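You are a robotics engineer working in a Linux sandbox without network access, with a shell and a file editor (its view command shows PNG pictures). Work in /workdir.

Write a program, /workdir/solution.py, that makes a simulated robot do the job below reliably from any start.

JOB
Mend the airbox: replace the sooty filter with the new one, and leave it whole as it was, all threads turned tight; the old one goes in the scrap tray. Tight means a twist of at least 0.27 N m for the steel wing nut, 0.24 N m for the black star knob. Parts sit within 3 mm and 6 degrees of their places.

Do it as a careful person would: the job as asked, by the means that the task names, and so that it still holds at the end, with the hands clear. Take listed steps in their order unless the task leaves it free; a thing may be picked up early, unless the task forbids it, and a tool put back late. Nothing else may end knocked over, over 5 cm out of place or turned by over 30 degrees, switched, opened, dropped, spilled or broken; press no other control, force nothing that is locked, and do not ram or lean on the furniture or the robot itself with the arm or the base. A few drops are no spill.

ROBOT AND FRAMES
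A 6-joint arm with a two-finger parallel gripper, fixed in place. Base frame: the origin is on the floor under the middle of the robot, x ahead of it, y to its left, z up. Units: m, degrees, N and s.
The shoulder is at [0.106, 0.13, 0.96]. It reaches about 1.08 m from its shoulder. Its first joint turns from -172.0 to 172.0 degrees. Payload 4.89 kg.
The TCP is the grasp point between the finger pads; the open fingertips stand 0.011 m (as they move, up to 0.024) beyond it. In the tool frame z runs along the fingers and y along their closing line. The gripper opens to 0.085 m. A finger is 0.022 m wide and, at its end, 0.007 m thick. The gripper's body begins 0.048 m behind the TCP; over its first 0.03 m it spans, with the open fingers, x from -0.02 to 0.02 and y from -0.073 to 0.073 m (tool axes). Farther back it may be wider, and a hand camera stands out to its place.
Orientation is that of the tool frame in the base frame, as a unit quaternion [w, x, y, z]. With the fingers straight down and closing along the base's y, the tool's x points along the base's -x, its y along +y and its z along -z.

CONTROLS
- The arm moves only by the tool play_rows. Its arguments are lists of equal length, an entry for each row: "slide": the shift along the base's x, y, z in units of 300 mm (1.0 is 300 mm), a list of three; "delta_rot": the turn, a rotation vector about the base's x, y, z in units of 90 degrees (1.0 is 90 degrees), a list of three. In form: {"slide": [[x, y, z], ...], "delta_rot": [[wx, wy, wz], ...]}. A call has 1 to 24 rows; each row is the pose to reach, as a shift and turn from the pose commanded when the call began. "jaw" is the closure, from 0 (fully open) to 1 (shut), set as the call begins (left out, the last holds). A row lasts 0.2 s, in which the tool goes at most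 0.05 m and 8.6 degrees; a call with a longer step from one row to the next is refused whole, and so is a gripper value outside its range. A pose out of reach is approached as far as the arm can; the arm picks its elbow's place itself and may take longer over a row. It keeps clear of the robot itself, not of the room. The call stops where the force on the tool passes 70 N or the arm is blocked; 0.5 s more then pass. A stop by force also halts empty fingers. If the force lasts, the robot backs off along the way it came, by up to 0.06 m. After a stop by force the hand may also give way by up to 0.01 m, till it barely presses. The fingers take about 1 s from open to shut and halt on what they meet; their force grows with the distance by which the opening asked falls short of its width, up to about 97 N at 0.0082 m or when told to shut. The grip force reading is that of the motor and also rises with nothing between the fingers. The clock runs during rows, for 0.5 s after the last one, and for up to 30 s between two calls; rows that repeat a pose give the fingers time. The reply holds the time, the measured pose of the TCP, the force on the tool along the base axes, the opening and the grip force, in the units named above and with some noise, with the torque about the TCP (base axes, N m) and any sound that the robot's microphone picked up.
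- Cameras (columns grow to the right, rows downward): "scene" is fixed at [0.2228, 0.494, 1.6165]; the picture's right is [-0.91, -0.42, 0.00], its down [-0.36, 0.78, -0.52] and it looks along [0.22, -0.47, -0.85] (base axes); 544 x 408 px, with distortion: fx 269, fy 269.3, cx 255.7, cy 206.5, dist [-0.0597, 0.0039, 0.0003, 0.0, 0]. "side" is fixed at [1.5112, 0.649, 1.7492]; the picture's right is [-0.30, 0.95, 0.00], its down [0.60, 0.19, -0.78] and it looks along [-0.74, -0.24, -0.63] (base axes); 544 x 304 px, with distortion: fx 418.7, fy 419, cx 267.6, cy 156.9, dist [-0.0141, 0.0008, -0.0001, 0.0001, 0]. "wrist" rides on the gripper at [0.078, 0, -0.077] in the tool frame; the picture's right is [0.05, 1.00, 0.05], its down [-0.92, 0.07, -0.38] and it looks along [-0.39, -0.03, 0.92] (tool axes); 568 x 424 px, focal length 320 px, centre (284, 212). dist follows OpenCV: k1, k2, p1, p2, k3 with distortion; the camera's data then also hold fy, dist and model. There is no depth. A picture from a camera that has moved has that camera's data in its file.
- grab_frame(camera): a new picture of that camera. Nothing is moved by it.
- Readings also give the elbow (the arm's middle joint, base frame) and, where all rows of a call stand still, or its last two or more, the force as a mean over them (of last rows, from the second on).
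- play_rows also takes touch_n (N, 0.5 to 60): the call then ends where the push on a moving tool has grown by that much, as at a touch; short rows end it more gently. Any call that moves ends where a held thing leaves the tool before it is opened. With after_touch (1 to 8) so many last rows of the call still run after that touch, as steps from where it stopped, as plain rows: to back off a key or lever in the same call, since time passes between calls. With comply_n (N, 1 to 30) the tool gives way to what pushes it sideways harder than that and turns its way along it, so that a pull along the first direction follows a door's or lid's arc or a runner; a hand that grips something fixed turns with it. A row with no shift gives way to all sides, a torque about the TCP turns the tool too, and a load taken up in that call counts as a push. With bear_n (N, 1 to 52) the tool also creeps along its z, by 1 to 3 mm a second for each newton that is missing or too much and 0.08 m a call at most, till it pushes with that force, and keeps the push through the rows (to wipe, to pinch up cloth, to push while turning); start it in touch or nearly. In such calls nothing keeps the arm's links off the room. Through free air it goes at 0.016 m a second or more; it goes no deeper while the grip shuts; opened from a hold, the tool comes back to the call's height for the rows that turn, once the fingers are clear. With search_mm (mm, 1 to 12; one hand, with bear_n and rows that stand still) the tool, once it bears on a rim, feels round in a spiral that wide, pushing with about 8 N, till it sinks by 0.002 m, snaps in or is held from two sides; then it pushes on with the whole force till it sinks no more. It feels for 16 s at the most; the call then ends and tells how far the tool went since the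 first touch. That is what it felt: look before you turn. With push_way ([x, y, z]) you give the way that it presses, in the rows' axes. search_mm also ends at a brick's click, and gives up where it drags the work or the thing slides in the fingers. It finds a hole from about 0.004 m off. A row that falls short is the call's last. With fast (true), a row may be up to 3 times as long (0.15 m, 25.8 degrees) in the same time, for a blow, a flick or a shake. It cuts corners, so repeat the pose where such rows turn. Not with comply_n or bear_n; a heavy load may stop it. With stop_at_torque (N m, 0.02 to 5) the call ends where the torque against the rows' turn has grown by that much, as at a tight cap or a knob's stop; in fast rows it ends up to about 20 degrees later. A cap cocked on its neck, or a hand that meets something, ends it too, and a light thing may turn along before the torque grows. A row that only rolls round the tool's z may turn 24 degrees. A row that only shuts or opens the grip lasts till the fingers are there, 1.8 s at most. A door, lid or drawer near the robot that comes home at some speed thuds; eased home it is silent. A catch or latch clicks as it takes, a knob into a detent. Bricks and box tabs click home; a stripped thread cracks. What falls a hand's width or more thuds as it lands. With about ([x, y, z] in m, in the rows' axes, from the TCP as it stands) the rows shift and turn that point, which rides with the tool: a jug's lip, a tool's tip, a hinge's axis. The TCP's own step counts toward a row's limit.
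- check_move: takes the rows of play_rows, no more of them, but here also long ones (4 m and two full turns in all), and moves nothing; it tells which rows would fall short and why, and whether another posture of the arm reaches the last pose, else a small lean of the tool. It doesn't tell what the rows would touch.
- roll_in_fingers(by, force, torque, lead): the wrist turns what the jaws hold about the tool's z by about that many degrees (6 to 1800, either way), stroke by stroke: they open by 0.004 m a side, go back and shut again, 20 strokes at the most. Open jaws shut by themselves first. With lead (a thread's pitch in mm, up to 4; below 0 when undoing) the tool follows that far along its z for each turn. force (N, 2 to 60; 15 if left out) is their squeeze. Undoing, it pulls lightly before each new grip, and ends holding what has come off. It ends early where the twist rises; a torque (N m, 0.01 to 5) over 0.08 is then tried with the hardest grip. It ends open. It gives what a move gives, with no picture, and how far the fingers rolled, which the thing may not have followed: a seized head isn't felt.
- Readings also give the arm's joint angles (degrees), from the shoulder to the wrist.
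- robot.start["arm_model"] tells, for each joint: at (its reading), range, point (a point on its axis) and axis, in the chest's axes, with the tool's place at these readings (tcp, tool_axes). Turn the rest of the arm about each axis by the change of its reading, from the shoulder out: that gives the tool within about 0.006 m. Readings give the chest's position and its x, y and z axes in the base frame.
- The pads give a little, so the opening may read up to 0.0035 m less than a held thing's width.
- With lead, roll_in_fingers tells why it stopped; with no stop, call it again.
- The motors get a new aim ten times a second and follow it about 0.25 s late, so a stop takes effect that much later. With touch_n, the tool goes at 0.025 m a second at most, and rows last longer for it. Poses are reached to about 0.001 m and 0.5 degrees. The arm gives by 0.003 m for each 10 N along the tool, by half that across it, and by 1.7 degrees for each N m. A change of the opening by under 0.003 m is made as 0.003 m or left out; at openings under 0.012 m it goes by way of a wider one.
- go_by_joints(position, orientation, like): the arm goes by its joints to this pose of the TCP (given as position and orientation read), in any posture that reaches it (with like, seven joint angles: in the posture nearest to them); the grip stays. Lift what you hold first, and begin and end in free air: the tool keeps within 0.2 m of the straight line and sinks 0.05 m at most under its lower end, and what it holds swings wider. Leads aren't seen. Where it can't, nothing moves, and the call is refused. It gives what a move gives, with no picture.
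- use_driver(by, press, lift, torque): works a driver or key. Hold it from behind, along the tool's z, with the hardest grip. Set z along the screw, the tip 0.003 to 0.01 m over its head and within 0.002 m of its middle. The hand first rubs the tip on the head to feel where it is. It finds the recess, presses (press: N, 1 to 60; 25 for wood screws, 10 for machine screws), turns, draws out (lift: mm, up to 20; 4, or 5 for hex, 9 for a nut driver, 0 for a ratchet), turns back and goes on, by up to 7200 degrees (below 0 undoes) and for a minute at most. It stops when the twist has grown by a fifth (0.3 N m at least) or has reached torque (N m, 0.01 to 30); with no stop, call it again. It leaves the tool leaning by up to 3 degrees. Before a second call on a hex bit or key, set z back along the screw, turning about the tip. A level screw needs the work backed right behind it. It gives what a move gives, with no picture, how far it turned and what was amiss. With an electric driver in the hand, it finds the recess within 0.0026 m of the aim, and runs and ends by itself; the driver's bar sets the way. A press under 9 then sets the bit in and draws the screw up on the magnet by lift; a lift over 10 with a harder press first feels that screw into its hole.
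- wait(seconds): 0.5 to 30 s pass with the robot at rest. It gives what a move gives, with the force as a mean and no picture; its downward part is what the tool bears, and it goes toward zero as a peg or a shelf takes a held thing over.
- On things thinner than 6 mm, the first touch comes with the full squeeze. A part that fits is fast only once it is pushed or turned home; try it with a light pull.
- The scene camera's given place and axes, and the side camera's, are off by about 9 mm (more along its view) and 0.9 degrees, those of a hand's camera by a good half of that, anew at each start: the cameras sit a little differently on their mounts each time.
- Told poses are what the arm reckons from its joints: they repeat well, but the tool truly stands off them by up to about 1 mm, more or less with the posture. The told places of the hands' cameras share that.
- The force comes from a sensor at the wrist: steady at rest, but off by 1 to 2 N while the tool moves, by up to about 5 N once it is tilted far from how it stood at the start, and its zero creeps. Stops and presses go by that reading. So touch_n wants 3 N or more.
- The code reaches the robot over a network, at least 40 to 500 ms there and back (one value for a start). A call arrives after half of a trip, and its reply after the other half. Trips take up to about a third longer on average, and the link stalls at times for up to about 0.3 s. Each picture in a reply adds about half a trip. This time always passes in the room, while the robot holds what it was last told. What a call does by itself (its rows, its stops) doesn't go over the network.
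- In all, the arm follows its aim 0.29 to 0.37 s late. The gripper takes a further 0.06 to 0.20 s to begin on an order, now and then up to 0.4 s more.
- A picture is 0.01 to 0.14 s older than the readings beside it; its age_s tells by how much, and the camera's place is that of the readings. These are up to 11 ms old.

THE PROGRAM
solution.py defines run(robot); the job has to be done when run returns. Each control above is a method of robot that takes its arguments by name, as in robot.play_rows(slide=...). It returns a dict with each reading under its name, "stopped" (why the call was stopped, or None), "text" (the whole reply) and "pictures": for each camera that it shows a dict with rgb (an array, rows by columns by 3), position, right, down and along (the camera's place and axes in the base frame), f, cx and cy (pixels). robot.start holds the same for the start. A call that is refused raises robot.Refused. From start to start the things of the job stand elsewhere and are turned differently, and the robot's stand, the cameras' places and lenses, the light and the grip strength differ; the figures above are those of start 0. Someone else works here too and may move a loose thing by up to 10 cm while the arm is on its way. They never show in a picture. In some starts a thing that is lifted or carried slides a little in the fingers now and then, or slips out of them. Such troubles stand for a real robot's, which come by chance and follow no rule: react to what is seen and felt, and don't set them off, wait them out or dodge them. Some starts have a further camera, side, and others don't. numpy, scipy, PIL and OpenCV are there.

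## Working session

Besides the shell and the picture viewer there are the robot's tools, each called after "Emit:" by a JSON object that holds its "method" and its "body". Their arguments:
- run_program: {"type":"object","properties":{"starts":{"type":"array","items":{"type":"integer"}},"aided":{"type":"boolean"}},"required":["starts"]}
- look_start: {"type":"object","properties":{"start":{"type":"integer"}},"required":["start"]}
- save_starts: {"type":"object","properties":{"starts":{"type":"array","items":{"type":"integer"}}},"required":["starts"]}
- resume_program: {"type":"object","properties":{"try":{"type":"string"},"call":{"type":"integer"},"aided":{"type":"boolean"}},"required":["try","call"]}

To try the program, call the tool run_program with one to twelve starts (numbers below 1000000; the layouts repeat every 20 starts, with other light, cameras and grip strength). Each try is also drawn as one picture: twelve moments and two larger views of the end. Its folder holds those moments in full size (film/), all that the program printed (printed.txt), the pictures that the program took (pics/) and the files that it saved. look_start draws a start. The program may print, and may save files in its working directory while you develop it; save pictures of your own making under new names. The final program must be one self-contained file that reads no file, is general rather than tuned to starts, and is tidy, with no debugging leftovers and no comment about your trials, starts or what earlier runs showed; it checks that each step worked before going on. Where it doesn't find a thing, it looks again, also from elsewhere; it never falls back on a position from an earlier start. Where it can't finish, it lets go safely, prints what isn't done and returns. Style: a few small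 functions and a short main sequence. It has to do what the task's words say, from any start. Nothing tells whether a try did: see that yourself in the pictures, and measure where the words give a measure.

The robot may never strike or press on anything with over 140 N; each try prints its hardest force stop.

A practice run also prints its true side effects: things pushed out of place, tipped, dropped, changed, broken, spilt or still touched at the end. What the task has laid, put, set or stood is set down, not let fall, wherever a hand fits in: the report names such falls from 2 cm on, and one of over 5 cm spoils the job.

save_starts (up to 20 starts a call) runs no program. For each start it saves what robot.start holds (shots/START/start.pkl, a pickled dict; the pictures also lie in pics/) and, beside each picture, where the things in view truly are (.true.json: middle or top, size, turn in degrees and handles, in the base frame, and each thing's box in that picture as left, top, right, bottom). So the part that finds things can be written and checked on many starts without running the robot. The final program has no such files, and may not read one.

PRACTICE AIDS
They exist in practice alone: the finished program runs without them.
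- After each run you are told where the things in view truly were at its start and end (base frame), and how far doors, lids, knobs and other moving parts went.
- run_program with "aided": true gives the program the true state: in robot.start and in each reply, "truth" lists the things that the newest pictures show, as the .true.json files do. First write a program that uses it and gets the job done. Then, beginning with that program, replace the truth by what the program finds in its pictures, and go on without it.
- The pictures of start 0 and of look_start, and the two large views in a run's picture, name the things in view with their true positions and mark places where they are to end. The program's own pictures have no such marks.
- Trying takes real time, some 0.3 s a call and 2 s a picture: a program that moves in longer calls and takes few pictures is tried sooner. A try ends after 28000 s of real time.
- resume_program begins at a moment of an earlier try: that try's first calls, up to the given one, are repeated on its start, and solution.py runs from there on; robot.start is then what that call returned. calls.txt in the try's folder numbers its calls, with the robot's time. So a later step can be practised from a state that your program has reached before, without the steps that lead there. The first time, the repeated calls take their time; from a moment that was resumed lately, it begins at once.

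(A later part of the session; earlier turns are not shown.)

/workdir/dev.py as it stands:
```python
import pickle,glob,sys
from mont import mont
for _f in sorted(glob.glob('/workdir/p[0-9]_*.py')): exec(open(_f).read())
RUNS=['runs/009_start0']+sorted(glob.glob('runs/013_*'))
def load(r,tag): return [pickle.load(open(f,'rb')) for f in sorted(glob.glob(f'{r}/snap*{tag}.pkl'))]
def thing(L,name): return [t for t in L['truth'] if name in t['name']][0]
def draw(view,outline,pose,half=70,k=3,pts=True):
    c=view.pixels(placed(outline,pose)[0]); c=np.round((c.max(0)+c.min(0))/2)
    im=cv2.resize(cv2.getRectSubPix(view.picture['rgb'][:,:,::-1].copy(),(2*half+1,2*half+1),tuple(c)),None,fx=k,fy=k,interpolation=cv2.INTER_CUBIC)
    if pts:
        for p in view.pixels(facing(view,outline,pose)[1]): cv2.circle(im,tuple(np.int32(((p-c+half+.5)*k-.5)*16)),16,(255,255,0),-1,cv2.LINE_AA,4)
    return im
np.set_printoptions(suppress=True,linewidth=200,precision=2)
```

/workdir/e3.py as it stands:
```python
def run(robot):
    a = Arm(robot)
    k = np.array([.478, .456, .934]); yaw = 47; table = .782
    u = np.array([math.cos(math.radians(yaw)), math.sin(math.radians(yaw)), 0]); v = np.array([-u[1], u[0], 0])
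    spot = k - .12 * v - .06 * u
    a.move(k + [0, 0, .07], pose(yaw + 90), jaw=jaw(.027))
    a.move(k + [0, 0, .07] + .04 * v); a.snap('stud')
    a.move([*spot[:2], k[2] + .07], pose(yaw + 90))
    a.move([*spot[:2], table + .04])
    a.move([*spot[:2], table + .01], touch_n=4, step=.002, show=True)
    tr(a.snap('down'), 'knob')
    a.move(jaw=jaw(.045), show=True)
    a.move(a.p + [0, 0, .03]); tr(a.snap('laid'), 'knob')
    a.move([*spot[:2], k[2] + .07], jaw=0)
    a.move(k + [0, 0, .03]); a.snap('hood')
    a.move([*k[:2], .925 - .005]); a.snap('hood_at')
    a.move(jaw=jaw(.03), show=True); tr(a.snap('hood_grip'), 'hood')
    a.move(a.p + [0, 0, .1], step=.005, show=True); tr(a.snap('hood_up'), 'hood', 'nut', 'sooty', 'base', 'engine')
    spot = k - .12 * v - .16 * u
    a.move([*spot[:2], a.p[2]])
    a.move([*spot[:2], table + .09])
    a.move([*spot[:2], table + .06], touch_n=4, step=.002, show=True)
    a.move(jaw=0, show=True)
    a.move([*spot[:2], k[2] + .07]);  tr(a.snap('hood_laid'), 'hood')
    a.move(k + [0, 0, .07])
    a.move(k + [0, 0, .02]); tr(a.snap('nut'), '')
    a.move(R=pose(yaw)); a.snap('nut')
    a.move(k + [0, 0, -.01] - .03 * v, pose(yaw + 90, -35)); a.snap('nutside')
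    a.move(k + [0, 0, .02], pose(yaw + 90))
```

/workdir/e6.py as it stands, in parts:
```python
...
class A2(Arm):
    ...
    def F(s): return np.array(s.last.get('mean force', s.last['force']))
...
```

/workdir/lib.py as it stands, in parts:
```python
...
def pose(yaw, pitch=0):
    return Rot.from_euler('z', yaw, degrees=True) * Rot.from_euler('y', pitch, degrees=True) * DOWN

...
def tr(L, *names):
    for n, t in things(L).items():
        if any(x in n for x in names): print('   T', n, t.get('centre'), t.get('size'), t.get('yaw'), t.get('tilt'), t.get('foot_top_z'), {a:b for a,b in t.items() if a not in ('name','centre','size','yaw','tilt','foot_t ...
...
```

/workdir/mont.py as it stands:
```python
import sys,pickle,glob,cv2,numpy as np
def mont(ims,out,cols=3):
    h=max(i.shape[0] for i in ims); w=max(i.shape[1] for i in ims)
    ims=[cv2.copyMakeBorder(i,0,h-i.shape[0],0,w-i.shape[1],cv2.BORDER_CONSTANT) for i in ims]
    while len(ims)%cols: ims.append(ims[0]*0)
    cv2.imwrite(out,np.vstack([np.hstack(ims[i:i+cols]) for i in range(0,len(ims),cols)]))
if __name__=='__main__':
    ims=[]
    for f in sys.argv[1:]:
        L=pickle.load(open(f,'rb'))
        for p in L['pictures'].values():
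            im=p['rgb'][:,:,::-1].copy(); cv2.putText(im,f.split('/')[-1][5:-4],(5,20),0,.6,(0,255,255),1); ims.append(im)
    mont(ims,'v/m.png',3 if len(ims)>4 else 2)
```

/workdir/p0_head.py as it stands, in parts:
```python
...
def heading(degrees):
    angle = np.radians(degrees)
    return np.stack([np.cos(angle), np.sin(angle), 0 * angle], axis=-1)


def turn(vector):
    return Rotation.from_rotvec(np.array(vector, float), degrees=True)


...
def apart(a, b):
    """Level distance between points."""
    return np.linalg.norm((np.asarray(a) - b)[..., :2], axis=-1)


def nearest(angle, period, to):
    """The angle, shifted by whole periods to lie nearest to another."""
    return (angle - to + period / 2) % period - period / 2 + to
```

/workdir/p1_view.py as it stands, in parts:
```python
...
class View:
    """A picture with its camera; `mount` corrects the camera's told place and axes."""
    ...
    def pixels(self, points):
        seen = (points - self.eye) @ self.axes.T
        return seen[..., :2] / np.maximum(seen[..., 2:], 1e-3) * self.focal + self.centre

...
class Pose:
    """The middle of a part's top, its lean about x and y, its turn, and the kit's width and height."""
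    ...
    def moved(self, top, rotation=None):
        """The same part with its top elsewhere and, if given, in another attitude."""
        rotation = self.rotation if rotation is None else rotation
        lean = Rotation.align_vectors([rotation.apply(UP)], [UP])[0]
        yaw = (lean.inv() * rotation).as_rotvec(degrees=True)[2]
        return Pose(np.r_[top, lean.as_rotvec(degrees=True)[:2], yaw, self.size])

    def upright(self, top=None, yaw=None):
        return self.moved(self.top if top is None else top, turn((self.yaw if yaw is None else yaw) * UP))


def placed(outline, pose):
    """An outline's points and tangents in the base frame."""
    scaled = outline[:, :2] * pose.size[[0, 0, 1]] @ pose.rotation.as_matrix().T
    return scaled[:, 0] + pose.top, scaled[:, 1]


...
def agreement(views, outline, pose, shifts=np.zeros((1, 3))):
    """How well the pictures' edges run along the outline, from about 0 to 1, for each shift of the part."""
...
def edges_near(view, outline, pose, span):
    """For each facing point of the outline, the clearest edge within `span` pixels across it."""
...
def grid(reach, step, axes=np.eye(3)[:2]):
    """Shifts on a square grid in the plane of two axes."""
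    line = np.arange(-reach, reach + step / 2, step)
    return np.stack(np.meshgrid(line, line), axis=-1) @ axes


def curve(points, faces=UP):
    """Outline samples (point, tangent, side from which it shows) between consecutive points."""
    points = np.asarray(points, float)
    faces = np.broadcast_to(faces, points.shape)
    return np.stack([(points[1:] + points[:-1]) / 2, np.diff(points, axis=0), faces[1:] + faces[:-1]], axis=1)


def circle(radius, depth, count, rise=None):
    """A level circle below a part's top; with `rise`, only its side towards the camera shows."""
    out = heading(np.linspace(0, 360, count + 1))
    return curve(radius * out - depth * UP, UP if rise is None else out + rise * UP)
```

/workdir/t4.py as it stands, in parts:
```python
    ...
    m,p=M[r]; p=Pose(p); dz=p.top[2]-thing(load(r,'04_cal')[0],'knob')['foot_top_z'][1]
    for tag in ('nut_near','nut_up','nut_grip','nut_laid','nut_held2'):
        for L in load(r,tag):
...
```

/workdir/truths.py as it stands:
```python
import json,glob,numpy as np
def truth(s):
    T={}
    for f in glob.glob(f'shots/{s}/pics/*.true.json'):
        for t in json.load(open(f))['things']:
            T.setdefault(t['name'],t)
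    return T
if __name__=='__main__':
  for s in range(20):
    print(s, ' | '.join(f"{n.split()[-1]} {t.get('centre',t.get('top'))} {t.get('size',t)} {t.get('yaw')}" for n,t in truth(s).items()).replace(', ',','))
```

View /workdir/v/m.png

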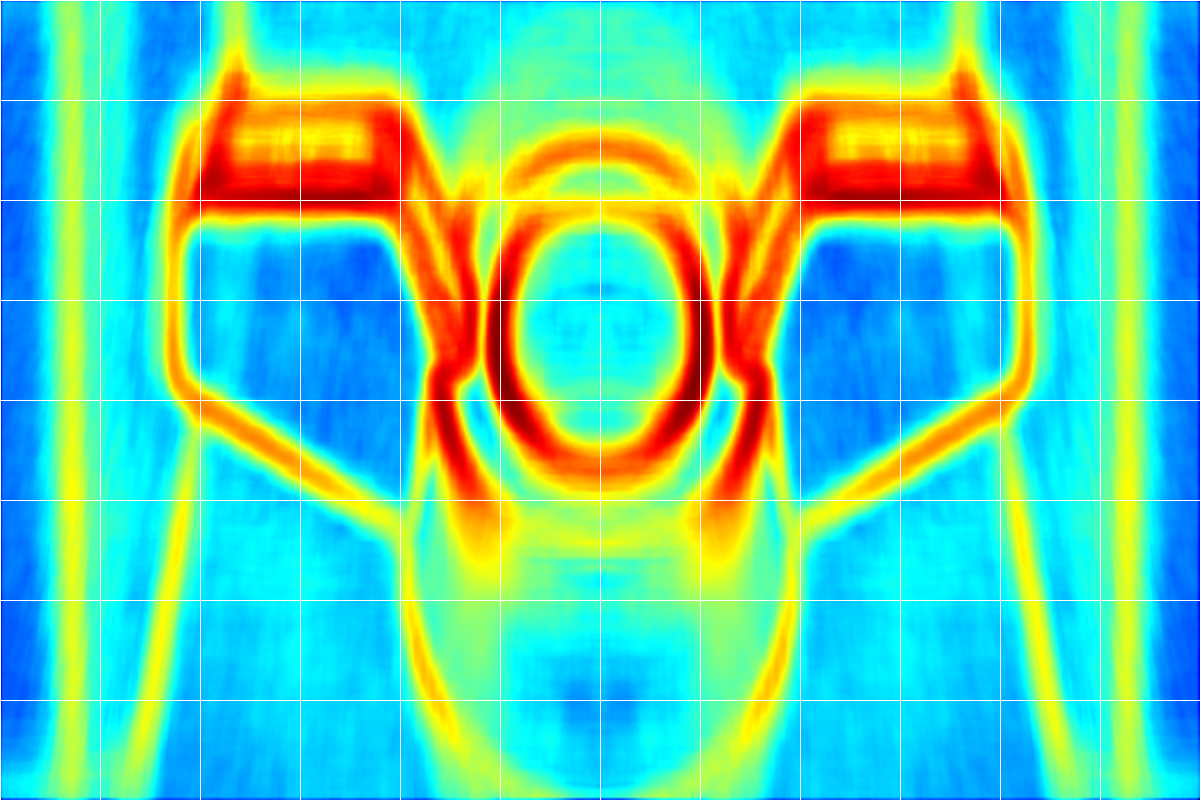

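```bash
cd /workdir && cat > p2_parts.py <<'E'

# ---------------------------------------------------------------- the parts

def lobes(depth, rise=None):
    """The five lobes of the star knob."""
    arcs = [(heading(angle), heading(angle + np.linspace(-80, 80, 9))) for angle in range(0, 360, 72)]
    return [curve(0.148 * middle + 0.06 * out - depth * UP, UP if rise is None else out + rise * UP)
            for middle, out in arcs]


def wings():
    """The two wings of the nut: their ridges, and the edges of the face that shows."""
    ridge = np.linspace([0.017, 0.11, 0], [0.017, 0.2, 0], 6)
    edge = np.r_[np.linspace([0.017, 0.215, -0.02], [0.017, 0.215, -0.07], 3),
                 np.linspace([0.017, 0.212, -0.095], [0.017, 0.11, -0.158], 6)]
    flips = list(product((-1, 1), (-1, 1), [1]))
    return [curve(ridge * flip) for flip in flips] + [curve(edge * flip, [flip[0], 0, -0.3]) for flip in flips]


@dataclass(eq=False)
class Part:
    """A part's shape. Widths are shares of the hood's width, heights are shares of its height."""
    name: str
    outline: np.ndarray
    width: float
    height: float
    period: int = 0


BUSH = circle(0.058, 0, 24)
KNOB = Part("star knob", np.concatenate([BUSH, circle(0.041, 0, 12), *lobes(0.004), *lobes(0.1, -0.1)]),
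            width=0.377, height=0.21, period=72)
HOOD = Part("hood", np.concatenate([circle(0.266, 0, 32), circle(0.282, 0.036, 32, 0), circle(0.29, 0.3, 32, 0),
                                    circle(0.442, 0.34, 48, 0), circle(0.498, 1, 64, -0.1)]),
            width=0.588, height=1)
NUT = Part("wing nut", np.concatenate([circle(0.085, 0.084, 20), circle(0.053, 0.084, 16),
                                       circle(0.099, 0.2, 20, 0), *wings()]),
           width=0.442, height=0.2, period=180)
FILTER = Part("filter", np.concatenate([circle(0.357, 0.01, 48), circle(0.055, 0, 16), circle(0.355, 0.605, 48, -0.1)]),
              width=0.715, height=0.605)


def search(views, part, pose, shifts, turns=(0,)):
    """The shift and turn of a pose at which the part's outline agrees best with the pictures."""
    shifts = shifts.reshape(-1, 3)
    poses = [pose.moved(pose.top, pose.rotation * turn(angle * UP)) for angle in turns]
    scores = np.array([agreement(views, part.outline, each, shifts) for each in poses])
    which, shift = np.unravel_index(scores.argmax(), scores.shape)
    return poses[which].moved(pose.top + shifts[shift])
E
cat > t5.py <<'E'
from dev import *
import time
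M=pickle.load(open('mounts.pkl','rb')); ims=[]
CASES={'knob':(KNOB,['07_cal','knob_far','knob_near','knob_up','knob_over']),'hood':(HOOD,['07_cal','hood_on','hood_far','hood_near','hood_up','hood_over']),'nut':(NUT,['nut_on','nut_far','nut_near','nut_up','nut_over']),'new filter':(FILTER,['04_cal','filter_far','filter_near','filter_up','filter_over','new_on'])}
name=sys.argv[1]; part,tags=CASES[name]
for r in RUNS[1:]:
    m,p=M[r]; p=Pose(p); dz=p.top[2]-thing(load(r,'04_cal')[0],'knob')['foot_top_z'][1]; n=0
    for tag in tags:
        for L in load(r,tag):
            v=View(L['pictures']['wrist'],m); t=thing(L,name)
            q0=p.upright(np.r_[t['centre'][:2],t['foot_top_z'][1]+dz],t['yaw']+(90 if name=='nut' else 0))
            q=search([v],part,q0,grid(.005,.0005)); q=fit([v],part.outline,q,[.002,.002,0,0,0,5*(part.period>0),0,0])
            print(r[9:],tag,(q.top-q0.top)[:2]*1000,round(nearest(q.yaw-q0.yaw,360,0),1),agreement([v],part.outline,q),end=' | ')
            ims.append(draw(v,part.outline,q,*((50,3) if part.period else (150,1)))); n+=1
    print()
mont(ims,'v/m.png',n)
E
python3 t5.py knob; cp v/m.png v/a.png; python3 t5.py hood
```

```text
start1 07_cal [0.36 0.37] 1.4 [0.81] | start1 knob_far [0.37 1.51] 0.9 [0.78] | start1 knob_near [ 0.93 -0.26] 0.3 [0.8] | start1 knob_up [ 0.17 -0.45] -0.9 [0.6] | start1 knob_over [ 1.91 -1.3 ] -0.5 [0.6] | 
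start13 07_cal [-0.7  0.4] 3.3 [0.75] | start13 knob_far [-0.28  0.62] -0.9 [0.82] | start13 knob_near [-0.08 -0.05] 2.3 [0.68] | start13 knob_up [-0.08  0.17] 3.8 [0.48] | start13 knob_over [-0.4   0.32] -1.2 [0.56] | 
start18 07_cal [-0.2   0.12] -2.3 [0.76] | start18 knob_far [-0.57  0.96] 0.1 [0.81] | start18 knob_near [ 0.24 -0.27] 2.9 [0.71] | start18 knob_up [ 0.88 -0.35] 2.8 [0.57] | start18 knob_over [0.81 0.11] -0.3 [0.59] | 
start19 07_cal [0.77 0.63] -0.4 [0.78] | start19 knob_far [ 1.48 -0.81] 0.3 [0.72] | start19 knob_near [ 1.   -0.05] 0.5 [0.7] | start19 knob_up [ 0.63 -0.46] 0.4 [0.6] | start19 knob_over [ 0.25 -0.08] -0.8 [0.62] | 
start2 07_cal [-0.01 -0.89] 2.5 [0.75] | start2 knob_far [-0.73  2.14] 1.0 [0.81] | start2 knob_near [ 0.06 -0.03] 2.9 [0.71] | start2 knob_up [-0.19 -0.82] -2.8 [0.63] | start2 knob_over [ 1.25 -1.09] -1.0 [0.6] | 
start6 07_cal [ 1.68 -1.15] 2.1 [0.77] | start6 knob_far [ 0.   -0.57] 0.9 [0.84] | start6 knob_near [ 1.43 -0.91] -3.0 [0.73] | start6 knob_up [ 1.09 -1.15] 2.8 [0.54] | start6 knob_over [1.99 0.07] 0.3 [0.55] | 
start1 07_cal [0.51 0.46] 0.0 [0.69] | start1 hood_on [ 0.32 -0.33] 0.0 [0.83] | start1 hood_far [0.02 1.77] 0.0 [0.9] | start1 hood_near [0.02 0.35] 0.0 [0.78] | start1 hood_up [ 0.01 -0.63] 0.0 [0.72] | start1 hood_over [ 0.34 -0.22] 0.0 [0.74] | 
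start13 07_cal [-0.83  0.36] 0.0 [0.73] | start13 hood_on [-0.38  0.22] 0.0 [0.87] | start13 hood_far [-0.32  0.34] 0.0 [0.9] | start13 hood_near [-0.48  0.13] 0.0 [0.82] | start13 hood_up [0.43 0.04] 0.0 [0.83] | start13 hood_over [-0.03 -0.52] 0.0 [0.84] | 
start18 07_cal [-0.17  0.08] 0.0 [0.68] | start18 hood_on [0.01 0.66] 0.0 [0.85] | start18 hood_far [-0.13  0.9 ] 0.0 [0.91] | start18 hood_near [0.53 0.57] 0.0 [0.83] | start18 hood_up [0.63 0.02] 0.0 [0.79] | start18 hood_over [ 0.08 -0.29] 0.0 [0.75] | 
start19 07_cal [0.96 0.59] 0.0 [0.69] | start19 hood_on [0.91 0.62] 0.0 [0.83] | start19 hood_far [ 0.94 -0.77] 0.0 [0.91] | start19 hood_near [ 0.45 -0.53] 0.0 [0.8] | start19 hood_up [-0.24  0.2 ] 0.0 [0.66] | start19 hood_over [-0.24  0.52] 0.0 [0.71] | 
start2 07_cal [-0.23 -0.97] 0.0 [0.73] | start2 hood_on [ 0.01 -0.74] 0.0 [0.86] | start2 hood_far [-0.48  1.64] 0.0 [0.91] | start2 hood_near [0.15 0.32] 0.0 [0.85] | start2 hood_up [-0.01 -0.85] 0.0 [0.77] | start2 hood_over [ 1.06 -1.29] 0.0 [0.79] | 
start6 07_cal [ 1.6  -0.82] 0.0 [0.77] | start6 hood_on [ 1.35 -1.08] 0.0 [0.86] | start6 hood_far [-0.78 -0.39] 0.0 [0.92] | start6 hood_near [ 0.14 -0.36] 0.0 [0.83] | start6 hood_near [ 1.16 -0.51] 0.0 [0.84] | start6 hood_up [0.8  0.13] 0.0 [0.83] | start6 hood_over [ 0.89 -0.44] 0.0 [0.77] | 
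```

View /workdir/v/a.png

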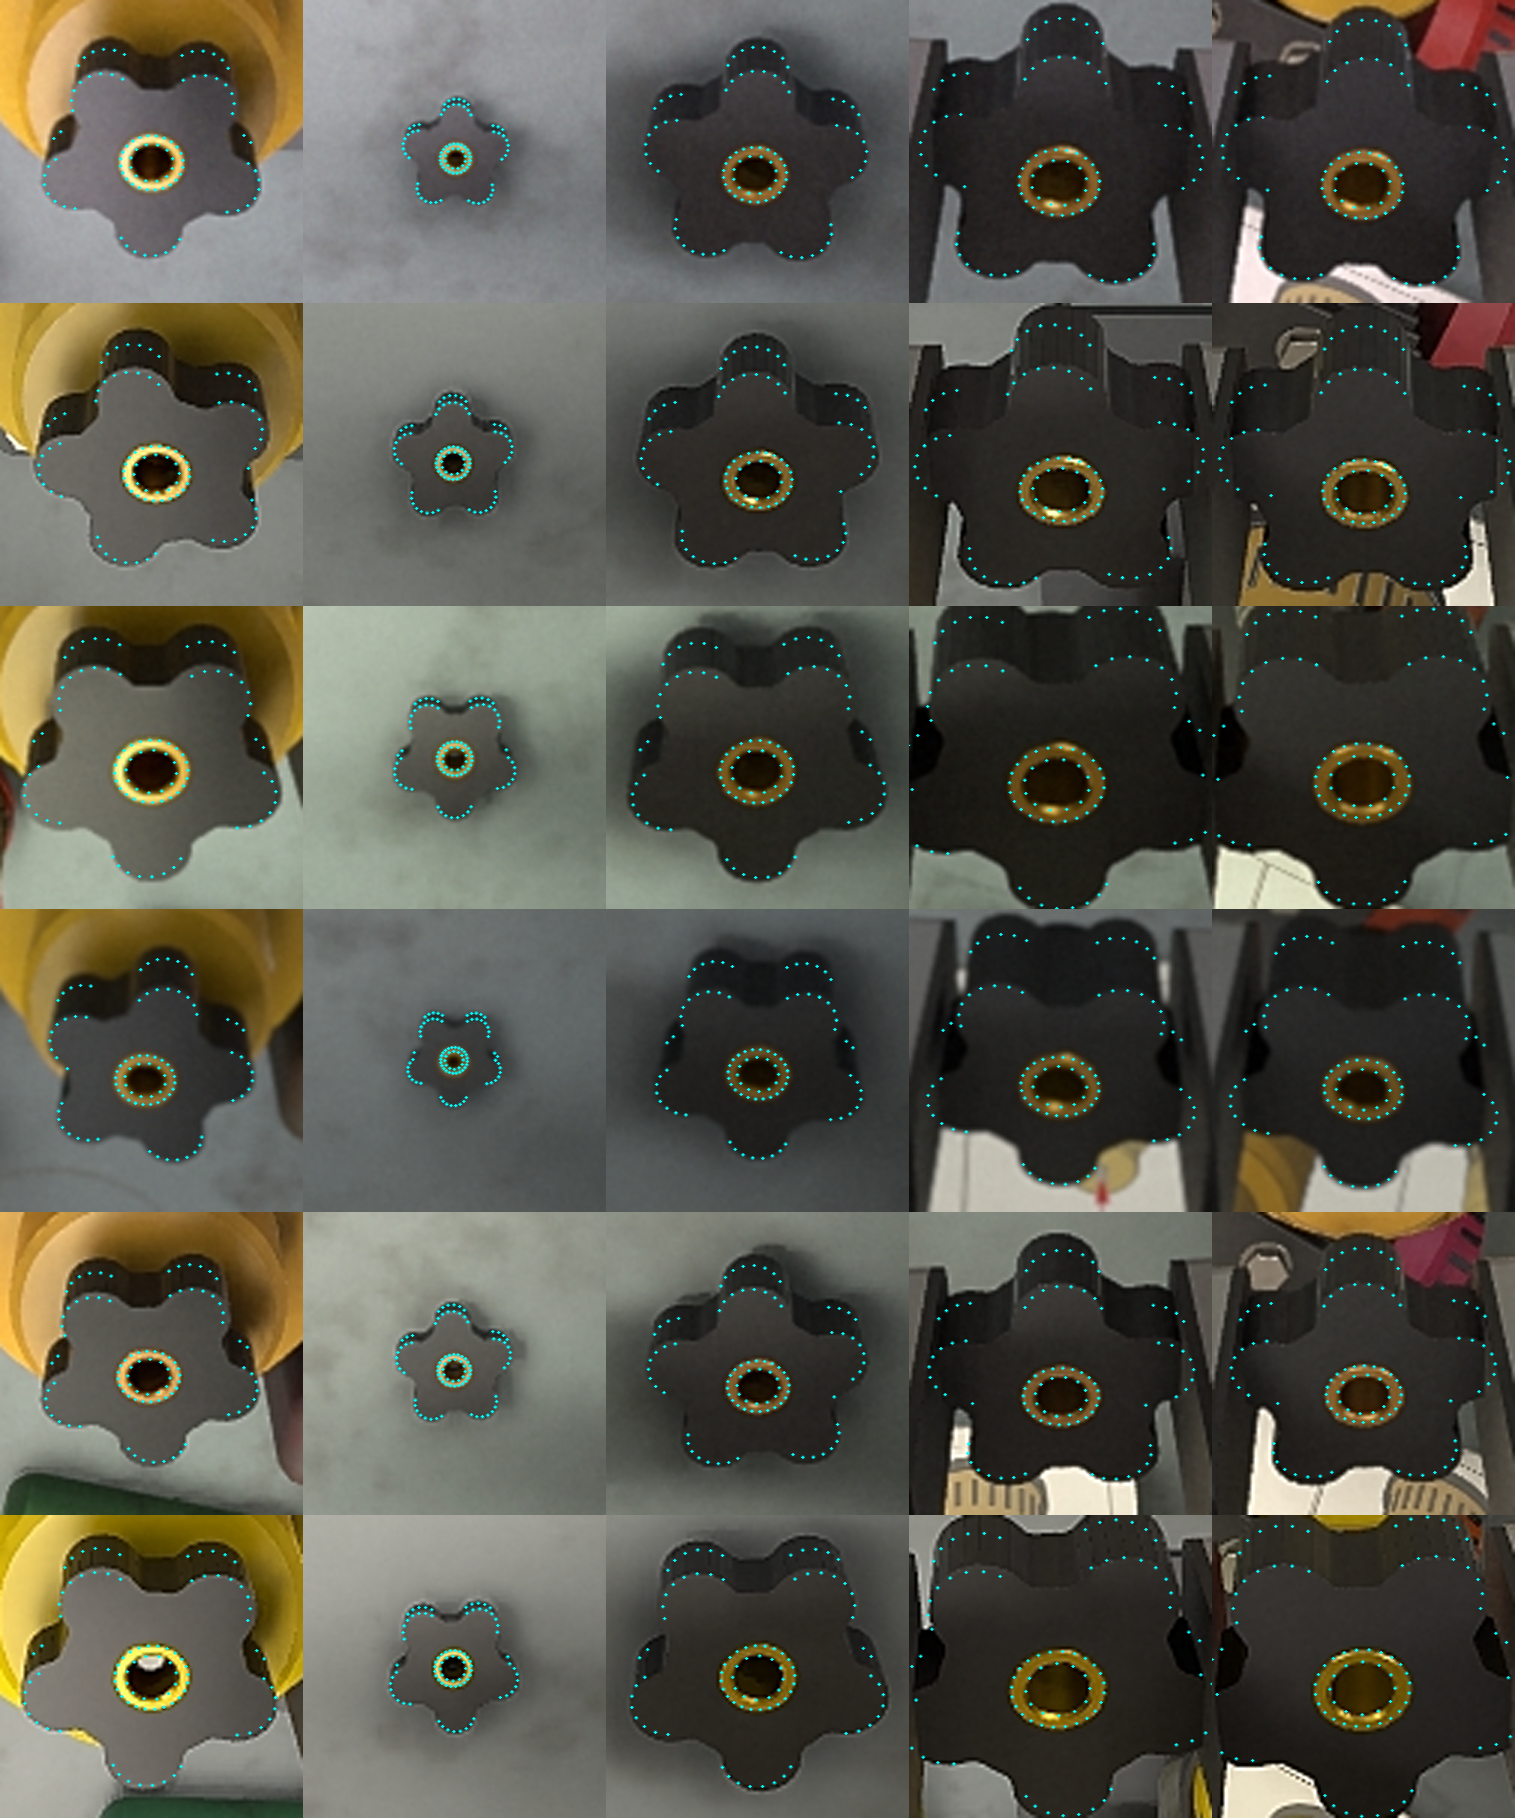

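View /workdir/v/m.png

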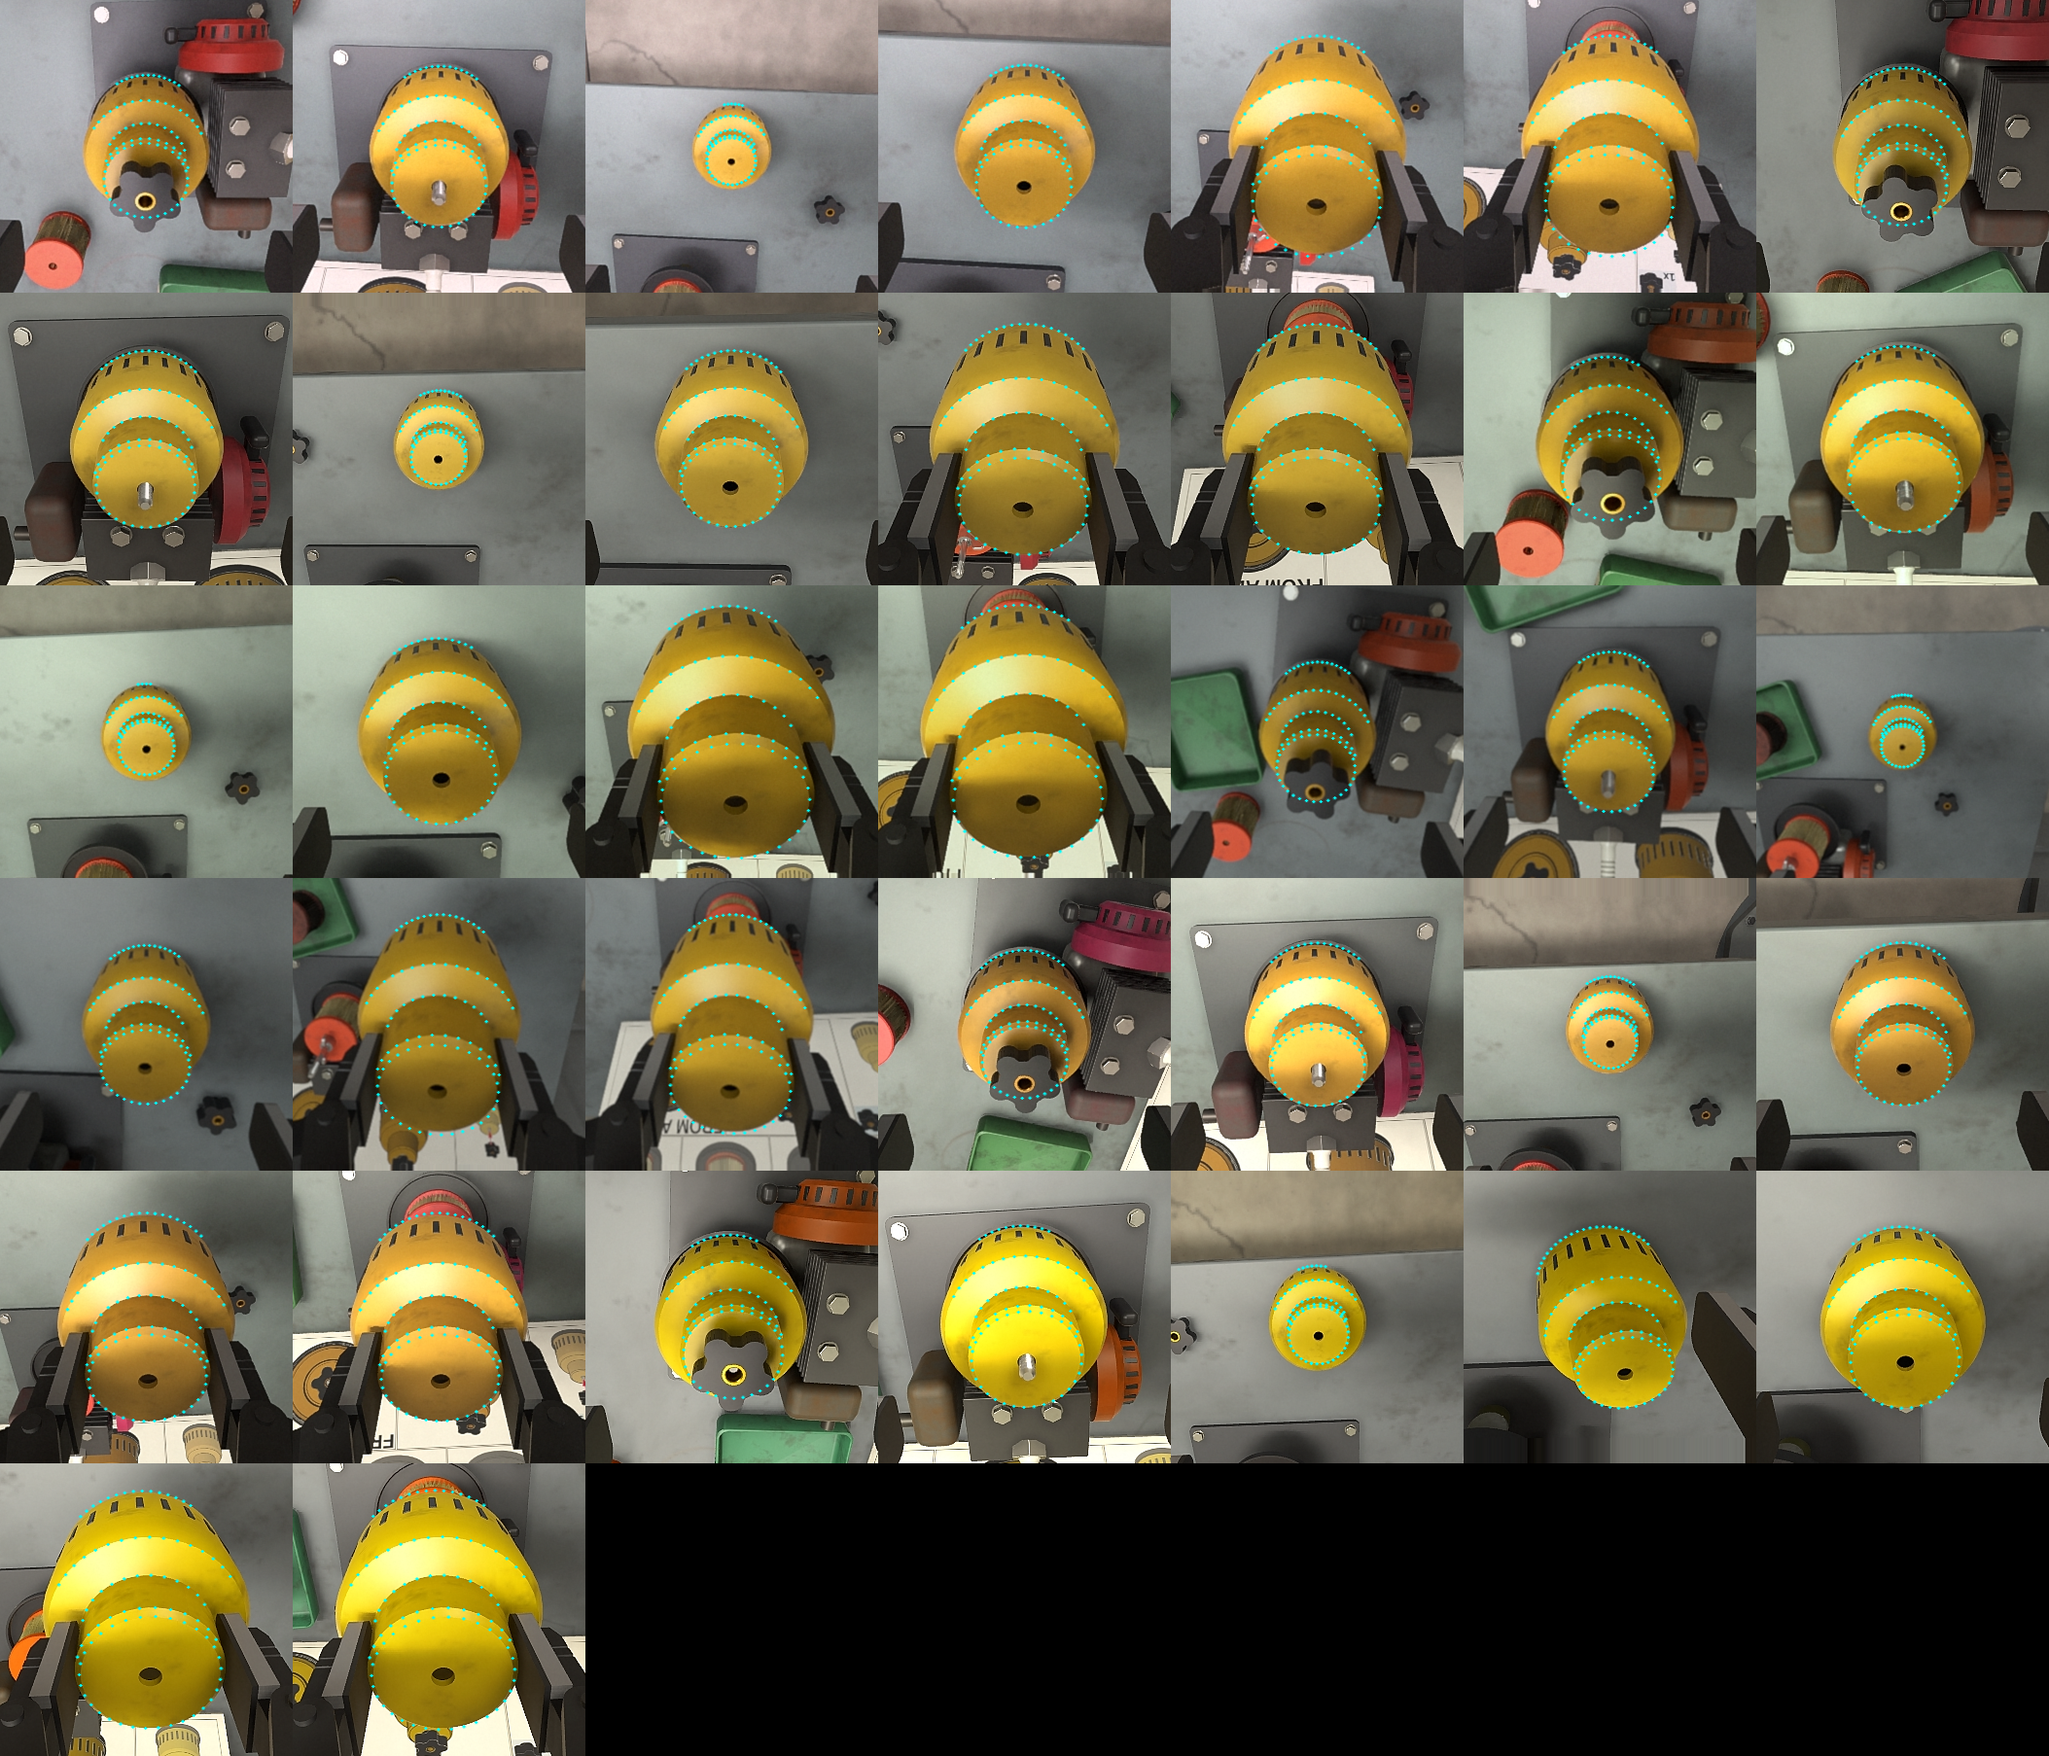

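```bash
cd /workdir && cat > t6.py <<'E'
from dev import *
M=pickle.load(open('mounts.pkl','rb'))
def knob(x):
    def lb(depth,c,r,rise=None):
        arcs = [(heading(angle), heading(angle + np.linspace(-80, 80, 9))) for angle in range(0, 360, 72)]
        return [curve(c * middle + r * out - depth * UP, UP if rise is None else out + rise * UP) for middle, out in arcs]
    return np.concatenate([circle(x[0],0,24),circle(x[1],0,12),*lb(x[2],x[4],x[5]),*lb(x[3],x[4],x[5],-.1)])
def hood(x): return np.concatenate([circle(x[0], 0, 32), circle(x[1], x[2], 32, 0), circle(x[3], x[4], 32, 0),circle(x[5], x[6], 48, 0), circle(x[7], 1, 64, -0.1),circle(x[8],0,12)])
def filt(x): return np.concatenate([circle(x[0], x[1], 48), circle(x[2], 0, 16), circle(x[3], 0.605, 48, -0.1)])
def nut(x):
    ridge = np.linspace([x[5], 0.11, -x[6]], [x[5], 0.2, -x[6]], 6)
    edge = np.r_[np.linspace([0.017, x[7], -0.02], [0.017, x[7], -0.07], 3), np.linspace([0.017, x[7]-.003, -x[8]], [0.017, 0.11, -x[9]], 6)]
    flips = list(product((-1, 1), (-1, 1), [1]))
    return np.concatenate([circle(x[0], x[2], 20), circle(x[1], x[3], 16), circle(x[4], 0.2, 20, 0)]+[curve(ridge * flip) for flip in flips] + [curve(edge * flip, [flip[0], 0, -0.3]) for flip in flips])
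CASES={'knob':(knob,[.058,.041,.004,.135,.148,.062],['07_cal','05_cal','knob_laid','knob_near','knob_up','knob_over']),'hood':(hood,[.266,.282,.036,.29,.3,.442,.34,.498,.045],['hood_laid','hood_near','hood_up','hood_over']),
 'nut':(nut,[.085,.053,.084,.084,.099,.017,0,.215,.095,.158],['nut_laid','nut_near','nut_up','nut_over']),'new filter':(filt,[.357,.01,.055,.355],['filter_near','filter_up','filter_over'])}
for name,(make,x,tags) in CASES.items():
    data=[]; x=np.array(x)
    for r in RUNS[1:]:
        m,p=M[r]; p=Pose(p); dz=p.top[2]-thing(load(r,'04_cal')[0],'knob')['foot_top_z'][1]
        for tag in tags:
            for L in load(r,tag):
                v=View(L['pictures']['wrist'],m); t=thing(L,name)
                q0=p.upright(np.r_[t['centre'][:2],t['foot_top_z'][1]+dz],t['yaw']+(90 if name=='nut' else 0))
                data.append([v,search([v],Part('',make(x),0,0),q0,grid(.004,.0005)),q0])
    for it in range(4):
        o=make(x); F=[]
        for d in data:
            d[1]=fit([d[0]],o,d[1],[.002,.002,0,0,0,5*(name in('nut','knob')),0,0])
            pts,_=placed(o,d[1]); sh=np.sum(d[1].rotation.apply(o[:,2])*(d[0].eye-pts),1)>0
            F.append((sh,*edges_near(d[0],o,d[1],2.5)[1:]))
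        def res(y):
            o=make(y); return np.concatenate([np.sum((d[0].pixels(placed(o[sh],d[1])[0])-e)*n,1) for d,(sh,e,n) in zip(data,F)])
        x=least_squares(res,x,loss='cauchy',f_scale=.5,x_scale=.01).x
    print(name,np.round(x,4).tolist())
    E=[]
    for v,q,q0 in data:
        q2=fit([v],make(x),q,[.003,.003,.003,5,5,5*(name in('nut','knob')),0,0]); E.append(np.r_[(q2.top-q0.top)*1000,q2.values[3:5],nearest(q2.yaw-q0.yaw,360,0),agreement([v],make(x),q2)])
    print(' mean',np.mean(E,0),'sd',np.std(E,0),'min',np.min(E,0)[-1])
E
time python3 t6.py
```

```text
knob [0.0596, 0.0414, 0.0014, 0.1357, 0.1478, 0.0657]
 mean [ 0.43 -0.2  -0.12  0.2   0.06 -0.09  0.81] sd [0.73 0.64 0.95 0.36 0.34 0.32 0.09] min 0.6368260613191379
hood [0.2632, 0.2873, 0.0267, 0.2975, 0.2814, 0.4455, 0.3305, 0.4924, 0.0444]
 mean [ 0.12 -0.12 -0.28  0.02 -0.07  0.    0.84] sd [0.49 0.52 1.   0.33 0.21 0.   0.02] min 0.8086976576039377
nut [0.085, 0.0532, 0.0864, 0.0858, 0.0946, 0.0186, -0.0008, 0.2144, 0.0955, 0.1586]
 mean [ 0.65 -0.67  0.16  0.32 -0.11 -0.25  0.74] sd [0.33 0.57 1.15 0.54 0.51 0.38 0.08] min 0.5963720749196946
new filter [0.3601, 0.0111, 0.0548, 0.3524]
 mean [ 0.51 -0.52 -0.03  0.06 -0.07  0.    0.89] sd [0.53 0.59 1.   0.24 0.29 0.   0.05] min 0.8008825896688212
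real	0m9.692s
user	0m11.105s
sys	0m0.411s
```

```bash
cd /workdir && python3 - <<'E'
import re
s=open('p2_parts.py').read()
s=s.replace("0.148 * middle + 0.06 * out","0.148 * middle + 0.0657 * out").replace("np.linspace([0.017, 0.11, 0], [0.017, 0.2, 0], 6)","np.linspace([0.0186, 0.11, 0], [0.0186, 0.2, 0], 6)")
a=s.index("BUSH ="); b=s.index("def search")
s=s[:a]+'''KNOB = Part("star knob", width=0.377, height=0.21, period=72, outline=np.concatenate([
    circle(0.0596, 0, 24), circle(0.0414, 0, 12), *lobes(0.0014), *lobes(0.136, -0.1)]))
HOOD = Part("hood", width=0.588, height=1, outline=np.concatenate([
    circle(0.263, 0, 32), circle(0.287, 0.027, 32, 0), circle(0.2975, 0.281, 32, 0), circle(0.4455, 0.33, 48, 0),
    circle(0.4924, 1, 64, -0.1), circle(0.0444, 0, 12)]))
NUT = Part("wing nut", width=0.442, height=0.2, period=180, outline=np.concatenate([
    circle(0.085, 0.086, 20), circle(0.053, 0.086, 16), circle(0.0946, 0.2, 20, 0), *wings()]))
FILTER = Part("new filter", width=0.715, height=0.605, outline=np.concatenate([
    circle(0.36, 0.011, 48), circle(0.055, 0, 16), circle(0.3524, 0.605, 48, -0.1)]))


'''+s[b:]
open('p2_parts.py','w').write(s)
E
cat > t7.py <<'E'
from dev import *
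from truths import truth
def need(p, z):
    r = math.sqrt((p[0] - .06) ** 2 + p[1] ** 2 - .134 ** 2)
    for l in range(0, 50, 1):
        c, s = math.cos(math.radians(l)), math.sin(math.radians(l))
        if math.hypot(r - .1 * c - .242 * s, z + .242 * c - .1 * s - .96) < .805: break
    return l
for s in range(20):
    T=truth(s); S=pickle.load(open(f'shots/{s}/start.pkl','rb')); Hd=T['yellow airbox hood']; F=T['new filter']; tr=T['scrap']; D,H=Hd['size'][1:]; tb=F['foot_top_z'][0]; top=T['black star knob']['foot_top_z'][1]
    v=View(S['pictures']['scene']); pale=v.rgb[v.rgb.min(2) >= 0.55 * v.rgb.max(2)].mean(0); hsv=cv2.cvtColor(v.rgb * (pale.mean() / pale), cv2.COLOR_RGB2HSV)
    print(s,S['chest position'][2],S['orientation'][:2],'foot/H %.3f'%((Hd['foot_top_z'][0]-tb)/H),'z0-top %.2f'%(S['position'][2]-top),'r %.2f'%np.hypot(*Hd['centre'][:2]),'lean axis',need(Hd['centre'],top+.14),'filter',need(F['centre'],tb+.05),need(F['centre'],top+.07),'tray',need(tr['top'],tb+.06),need(tr['top'],tb+.1),need(tr['top'],top+.07),'df %.2f dt %.2f'%(apart(F['centre'],Hd['centre']),apart(tr['top'],Hd['centre'])),F['tilt'])
print(tr, T.keys())
LOG=pickle.load(open('runs/013_start13/log.pkl','rb'))
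E=[(np.array(b[2]['position'])-a[2]['position'])*1000 for a,b in zip(LOG,LOG[1:]) if b[1]=={'jaw':0}]
print(np.array(E))
E
python3 t7.py; grep -h "SEAT" runs/013_*/printed.txt | tr '\n' ';'; grep -h TIGHT runs/013_*/printed.txt
```

```text
0 0.9599 [0.0, 0.0] foot/H 0.744 z0-top 0.26 r 0.66 lean axis 0 filter 0 0 tray 0 0 4 df 0.17 dt 0.26 0
1 0.96 [0.0, 0.0] foot/H 0.728 z0-top 0.23 r 0.73 lean axis 0 filter 0 0 tray 0 0 6 df 0.16 dt 0.23 0
2 0.9598 [-0.001, 0.002] foot/H 0.750 z0-top 0.27 r 0.62 lean axis 0 filter 0 0 tray 0 0 0 df 0.13 dt 0.19 0
3 0.9601 [-0.001, 0.0] foot/H 0.744 z0-top 0.18 r 0.60 lean axis 0 filter 0 0 tray 0 0 0 df 0.24 dt 0.23 0
4 0.96 [0.0, 0.0] foot/H 0.764 z0-top 0.21 r 0.66 lean axis 0 filter 0 0 tray 0 0 0 df 0.21 dt 0.18 0
5 0.96 [0.001, 0.0] foot/H 0.681 z0-top 0.20 r 0.58 lean axis 0 filter 0 0 tray 0 0 0 df 0.19 dt 0.18 0
6 0.9599 [0.0, 0.0] foot/H 0.714 z0-top 0.21 r 0.77 lean axis 0 filter 7 8 tray 3 2 4 df 0.24 dt 0.18 0
7 0.9599 [0.0, 0.0] foot/H 0.738 z0-top 0.25 r 0.57 lean axis 0 filter 0 0 tray 0 0 0 df 0.16 dt 0.21 0
8 0.9598 [0.0, 0.0] foot/H 0.740 z0-top 0.24 r 0.72 lean axis 0 filter 0 0 tray 0 0 0 df 0.14 dt 0.16 0
9 0.9599 [0.0, 0.0] foot/H 0.684 z0-top 0.18 r 0.64 lean axis 0 filter 0 0 tray 0 0 0 df 0.22 dt 0.20 0
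10 0.9601 [0.001, -0.001] foot/H 0.696 z0-top 0.19 r 0.64 lean axis 0 filter 0 0 tray 0 0 0 df 0.18 dt 0.12 0
11 0.9601 [0.0, -0.001] foot/H 0.696 z0-top 0.26 r 0.71 lean axis 0 filter 0 0 tray 3 5 14 df 0.18 dt 0.23 0
12 0.96 [0.0, 0.0] foot/H 0.732 z0-top 0.20 r 0.72 lean axis 0 filter 1 7 tray 1 2 7 df 0.29 dt 0.24 0
13 0.96 [0.001, 0.0] foot/H 0.743 z0-top 0.23 r 0.67 lean axis 0 filter 0 0 tray 0 0 0 df 0.20 dt 0.22 0
14 0.9601 [0.001, 0.0] foot/H 0.738 z0-top 0.18 r 0.66 lean axis 0 filter 0 0 tray 0 0 0 df 0.13 dt 0.16 0
15 0.9599 [0.0, -0.002] foot/H 0.697 z0-top 0.26 r 0.66 lean axis 0 filter 0 0 tray 0 0 0 df 0.24 dt 0.17 0
16 0.9601 [0.0, 0.0] foot/H 0.775 z0-top 0.28 r 0.66 lean axis 0 filter 0 0 tray 0 0 0 df 0.14 dt 0.24 0
17 0.96 [-0.001, 0.0] foot/H 0.690 z0-top 0.26 r 0.59 lean axis 0 filter 0 0 tray 0 0 0 df 0.18 dt 0.17 0
18 0.96 [0.0, 0.0] foot/H 0.688 z0-top 0.25 r 0.60 lean axis 0 filter 0 0 tray 0 0 0 df 0.15 dt 0.25 0
19 0.9599 [0.002, 0.0] foot/H 0.720 z0-top 0.24 r 0.61 lean axis 0 filter 0 0 tray 0 0 0 df 0.20 dt 0.14 0
{'name': 'scrap', 'top': [0.54, 0.398, 0.834], 'size': [0.106, 0.128], 'yaw': 147.0} dict_keys(['new filter', 'yellow airbox hood', 'black star knob', 'scrap'])
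[[   0.1    0.1    0. ]
 [   0.     0.     0.1]
 [   0.     0.1    0.1]
 [   0.1    0.     0.2]
 [ 185.3   79.4    3.9]
 [  -0.7   -0.5    0. ]
 [ -62.8 -173.4   -0.6]
 [  63.9 -154.9   33.7]
 [  -0.1    0.     0. ]
 [ 157.4  -62.9    0.2]]
SEAT steel wing nut 0.0069;SEAT black star knob 0.0104;SEAT2 black star knob 0.0073;SEAT steel wing nut 0.0072;SEAT black star knob 0.0071;SEAT steel wing nut 0.0095;SEAT black star knob 0.0081;SEAT steel wing nut 0.0134;SEAT black star knob 0.0126;SEAT2 black star knob 0.0069;SEAT steel wing nut 0.0097;SEAT black star knob 0.0105;SEAT2 black star knob 0.007;SEAT steel wing nut 0.0096;SEAT black star knob 0.0078;TIGHT steel wing nut 0.02 0.0 0.0336: 0.07 0.12 0.09 0.21 0.2 0.31 0.29 0.35 0.29 0.2 0.26 0.21 0.32 0.32 0.23 0.18 0.21 0.15 0.13 0.07 0.04 -0.02 -0.07 0.0 0.0136
TIGHT black star knob 0.0 0.08 0.0284: 0.18 0.19 0.24 0.26 0.24 0.27 0.31 0.23 0.32 0.49 0.0288
TIGHT steel wing nut 0.02 0.14 0.0319: 0.18 0.18 0.21 0.15 0.18 0.26 0.13 0.37 0.27 0.32 0.44 0.0319
TIGHT black star knob 0.0 -0.02 0.0271: -0.01 0.14 0.08 0.02 -0.01 0.06 -0.04 0.1 -0.03 0.1 0.06 0.27 0.35 0.2 0.23 0.4 0.0271
TIGHT steel wing nut 0.01 0.11 0.0399: 0.15 0.21 0.25 0.25 0.27 0.3 0.43 0.0399
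TIGHT black star knob 0.01 -0.03 0.0339: 0.16 -0.08 0.24 0.22 0.35 0.39 0.0339
TIGHT steel wing nut 0.0 0.0 0.0363: 0.02 -0.07 0.04 0.2 0.29 0.24 0.46 0.0363
TIGHT black star knob 0.0 -0.03 0.0313: 0.17 0.16 0.09 0.17 0.13 0.32 0.39 0.0308
TIGHT steel wing nut 0.03 0.15 0.0332: 0.17 0.22 0.07 -0.06 0.31 -0.03 0.3 0.39 0.0325
TIGHT black star knob 0.01 -0.01 0.0287: 0.04 0.03 0.0 0.02 0.03 0.02 0.02 0.02 0.02 0.02 0.02 0.02 0.0 0.02 0.02 0.03 0.03 0.0 0.03 0.02 0.03 0.02 0.02 0.01 0.0287
TIGHT steel wing nut -0.01 0.11 0.0359: 0.14 0.17 0.21 0.24 0.28 0.28 0.34 0.39 0.0359
TIGHT black star knob 0.0 -0.02 0.0308: -0.04 0.02 0.07 0.14 0.08 0.22 -0.12 -0.05 -0.02 0.24 0.01 0.36 0.33 0.33 0.04 0.3 0.46 0.0308
```

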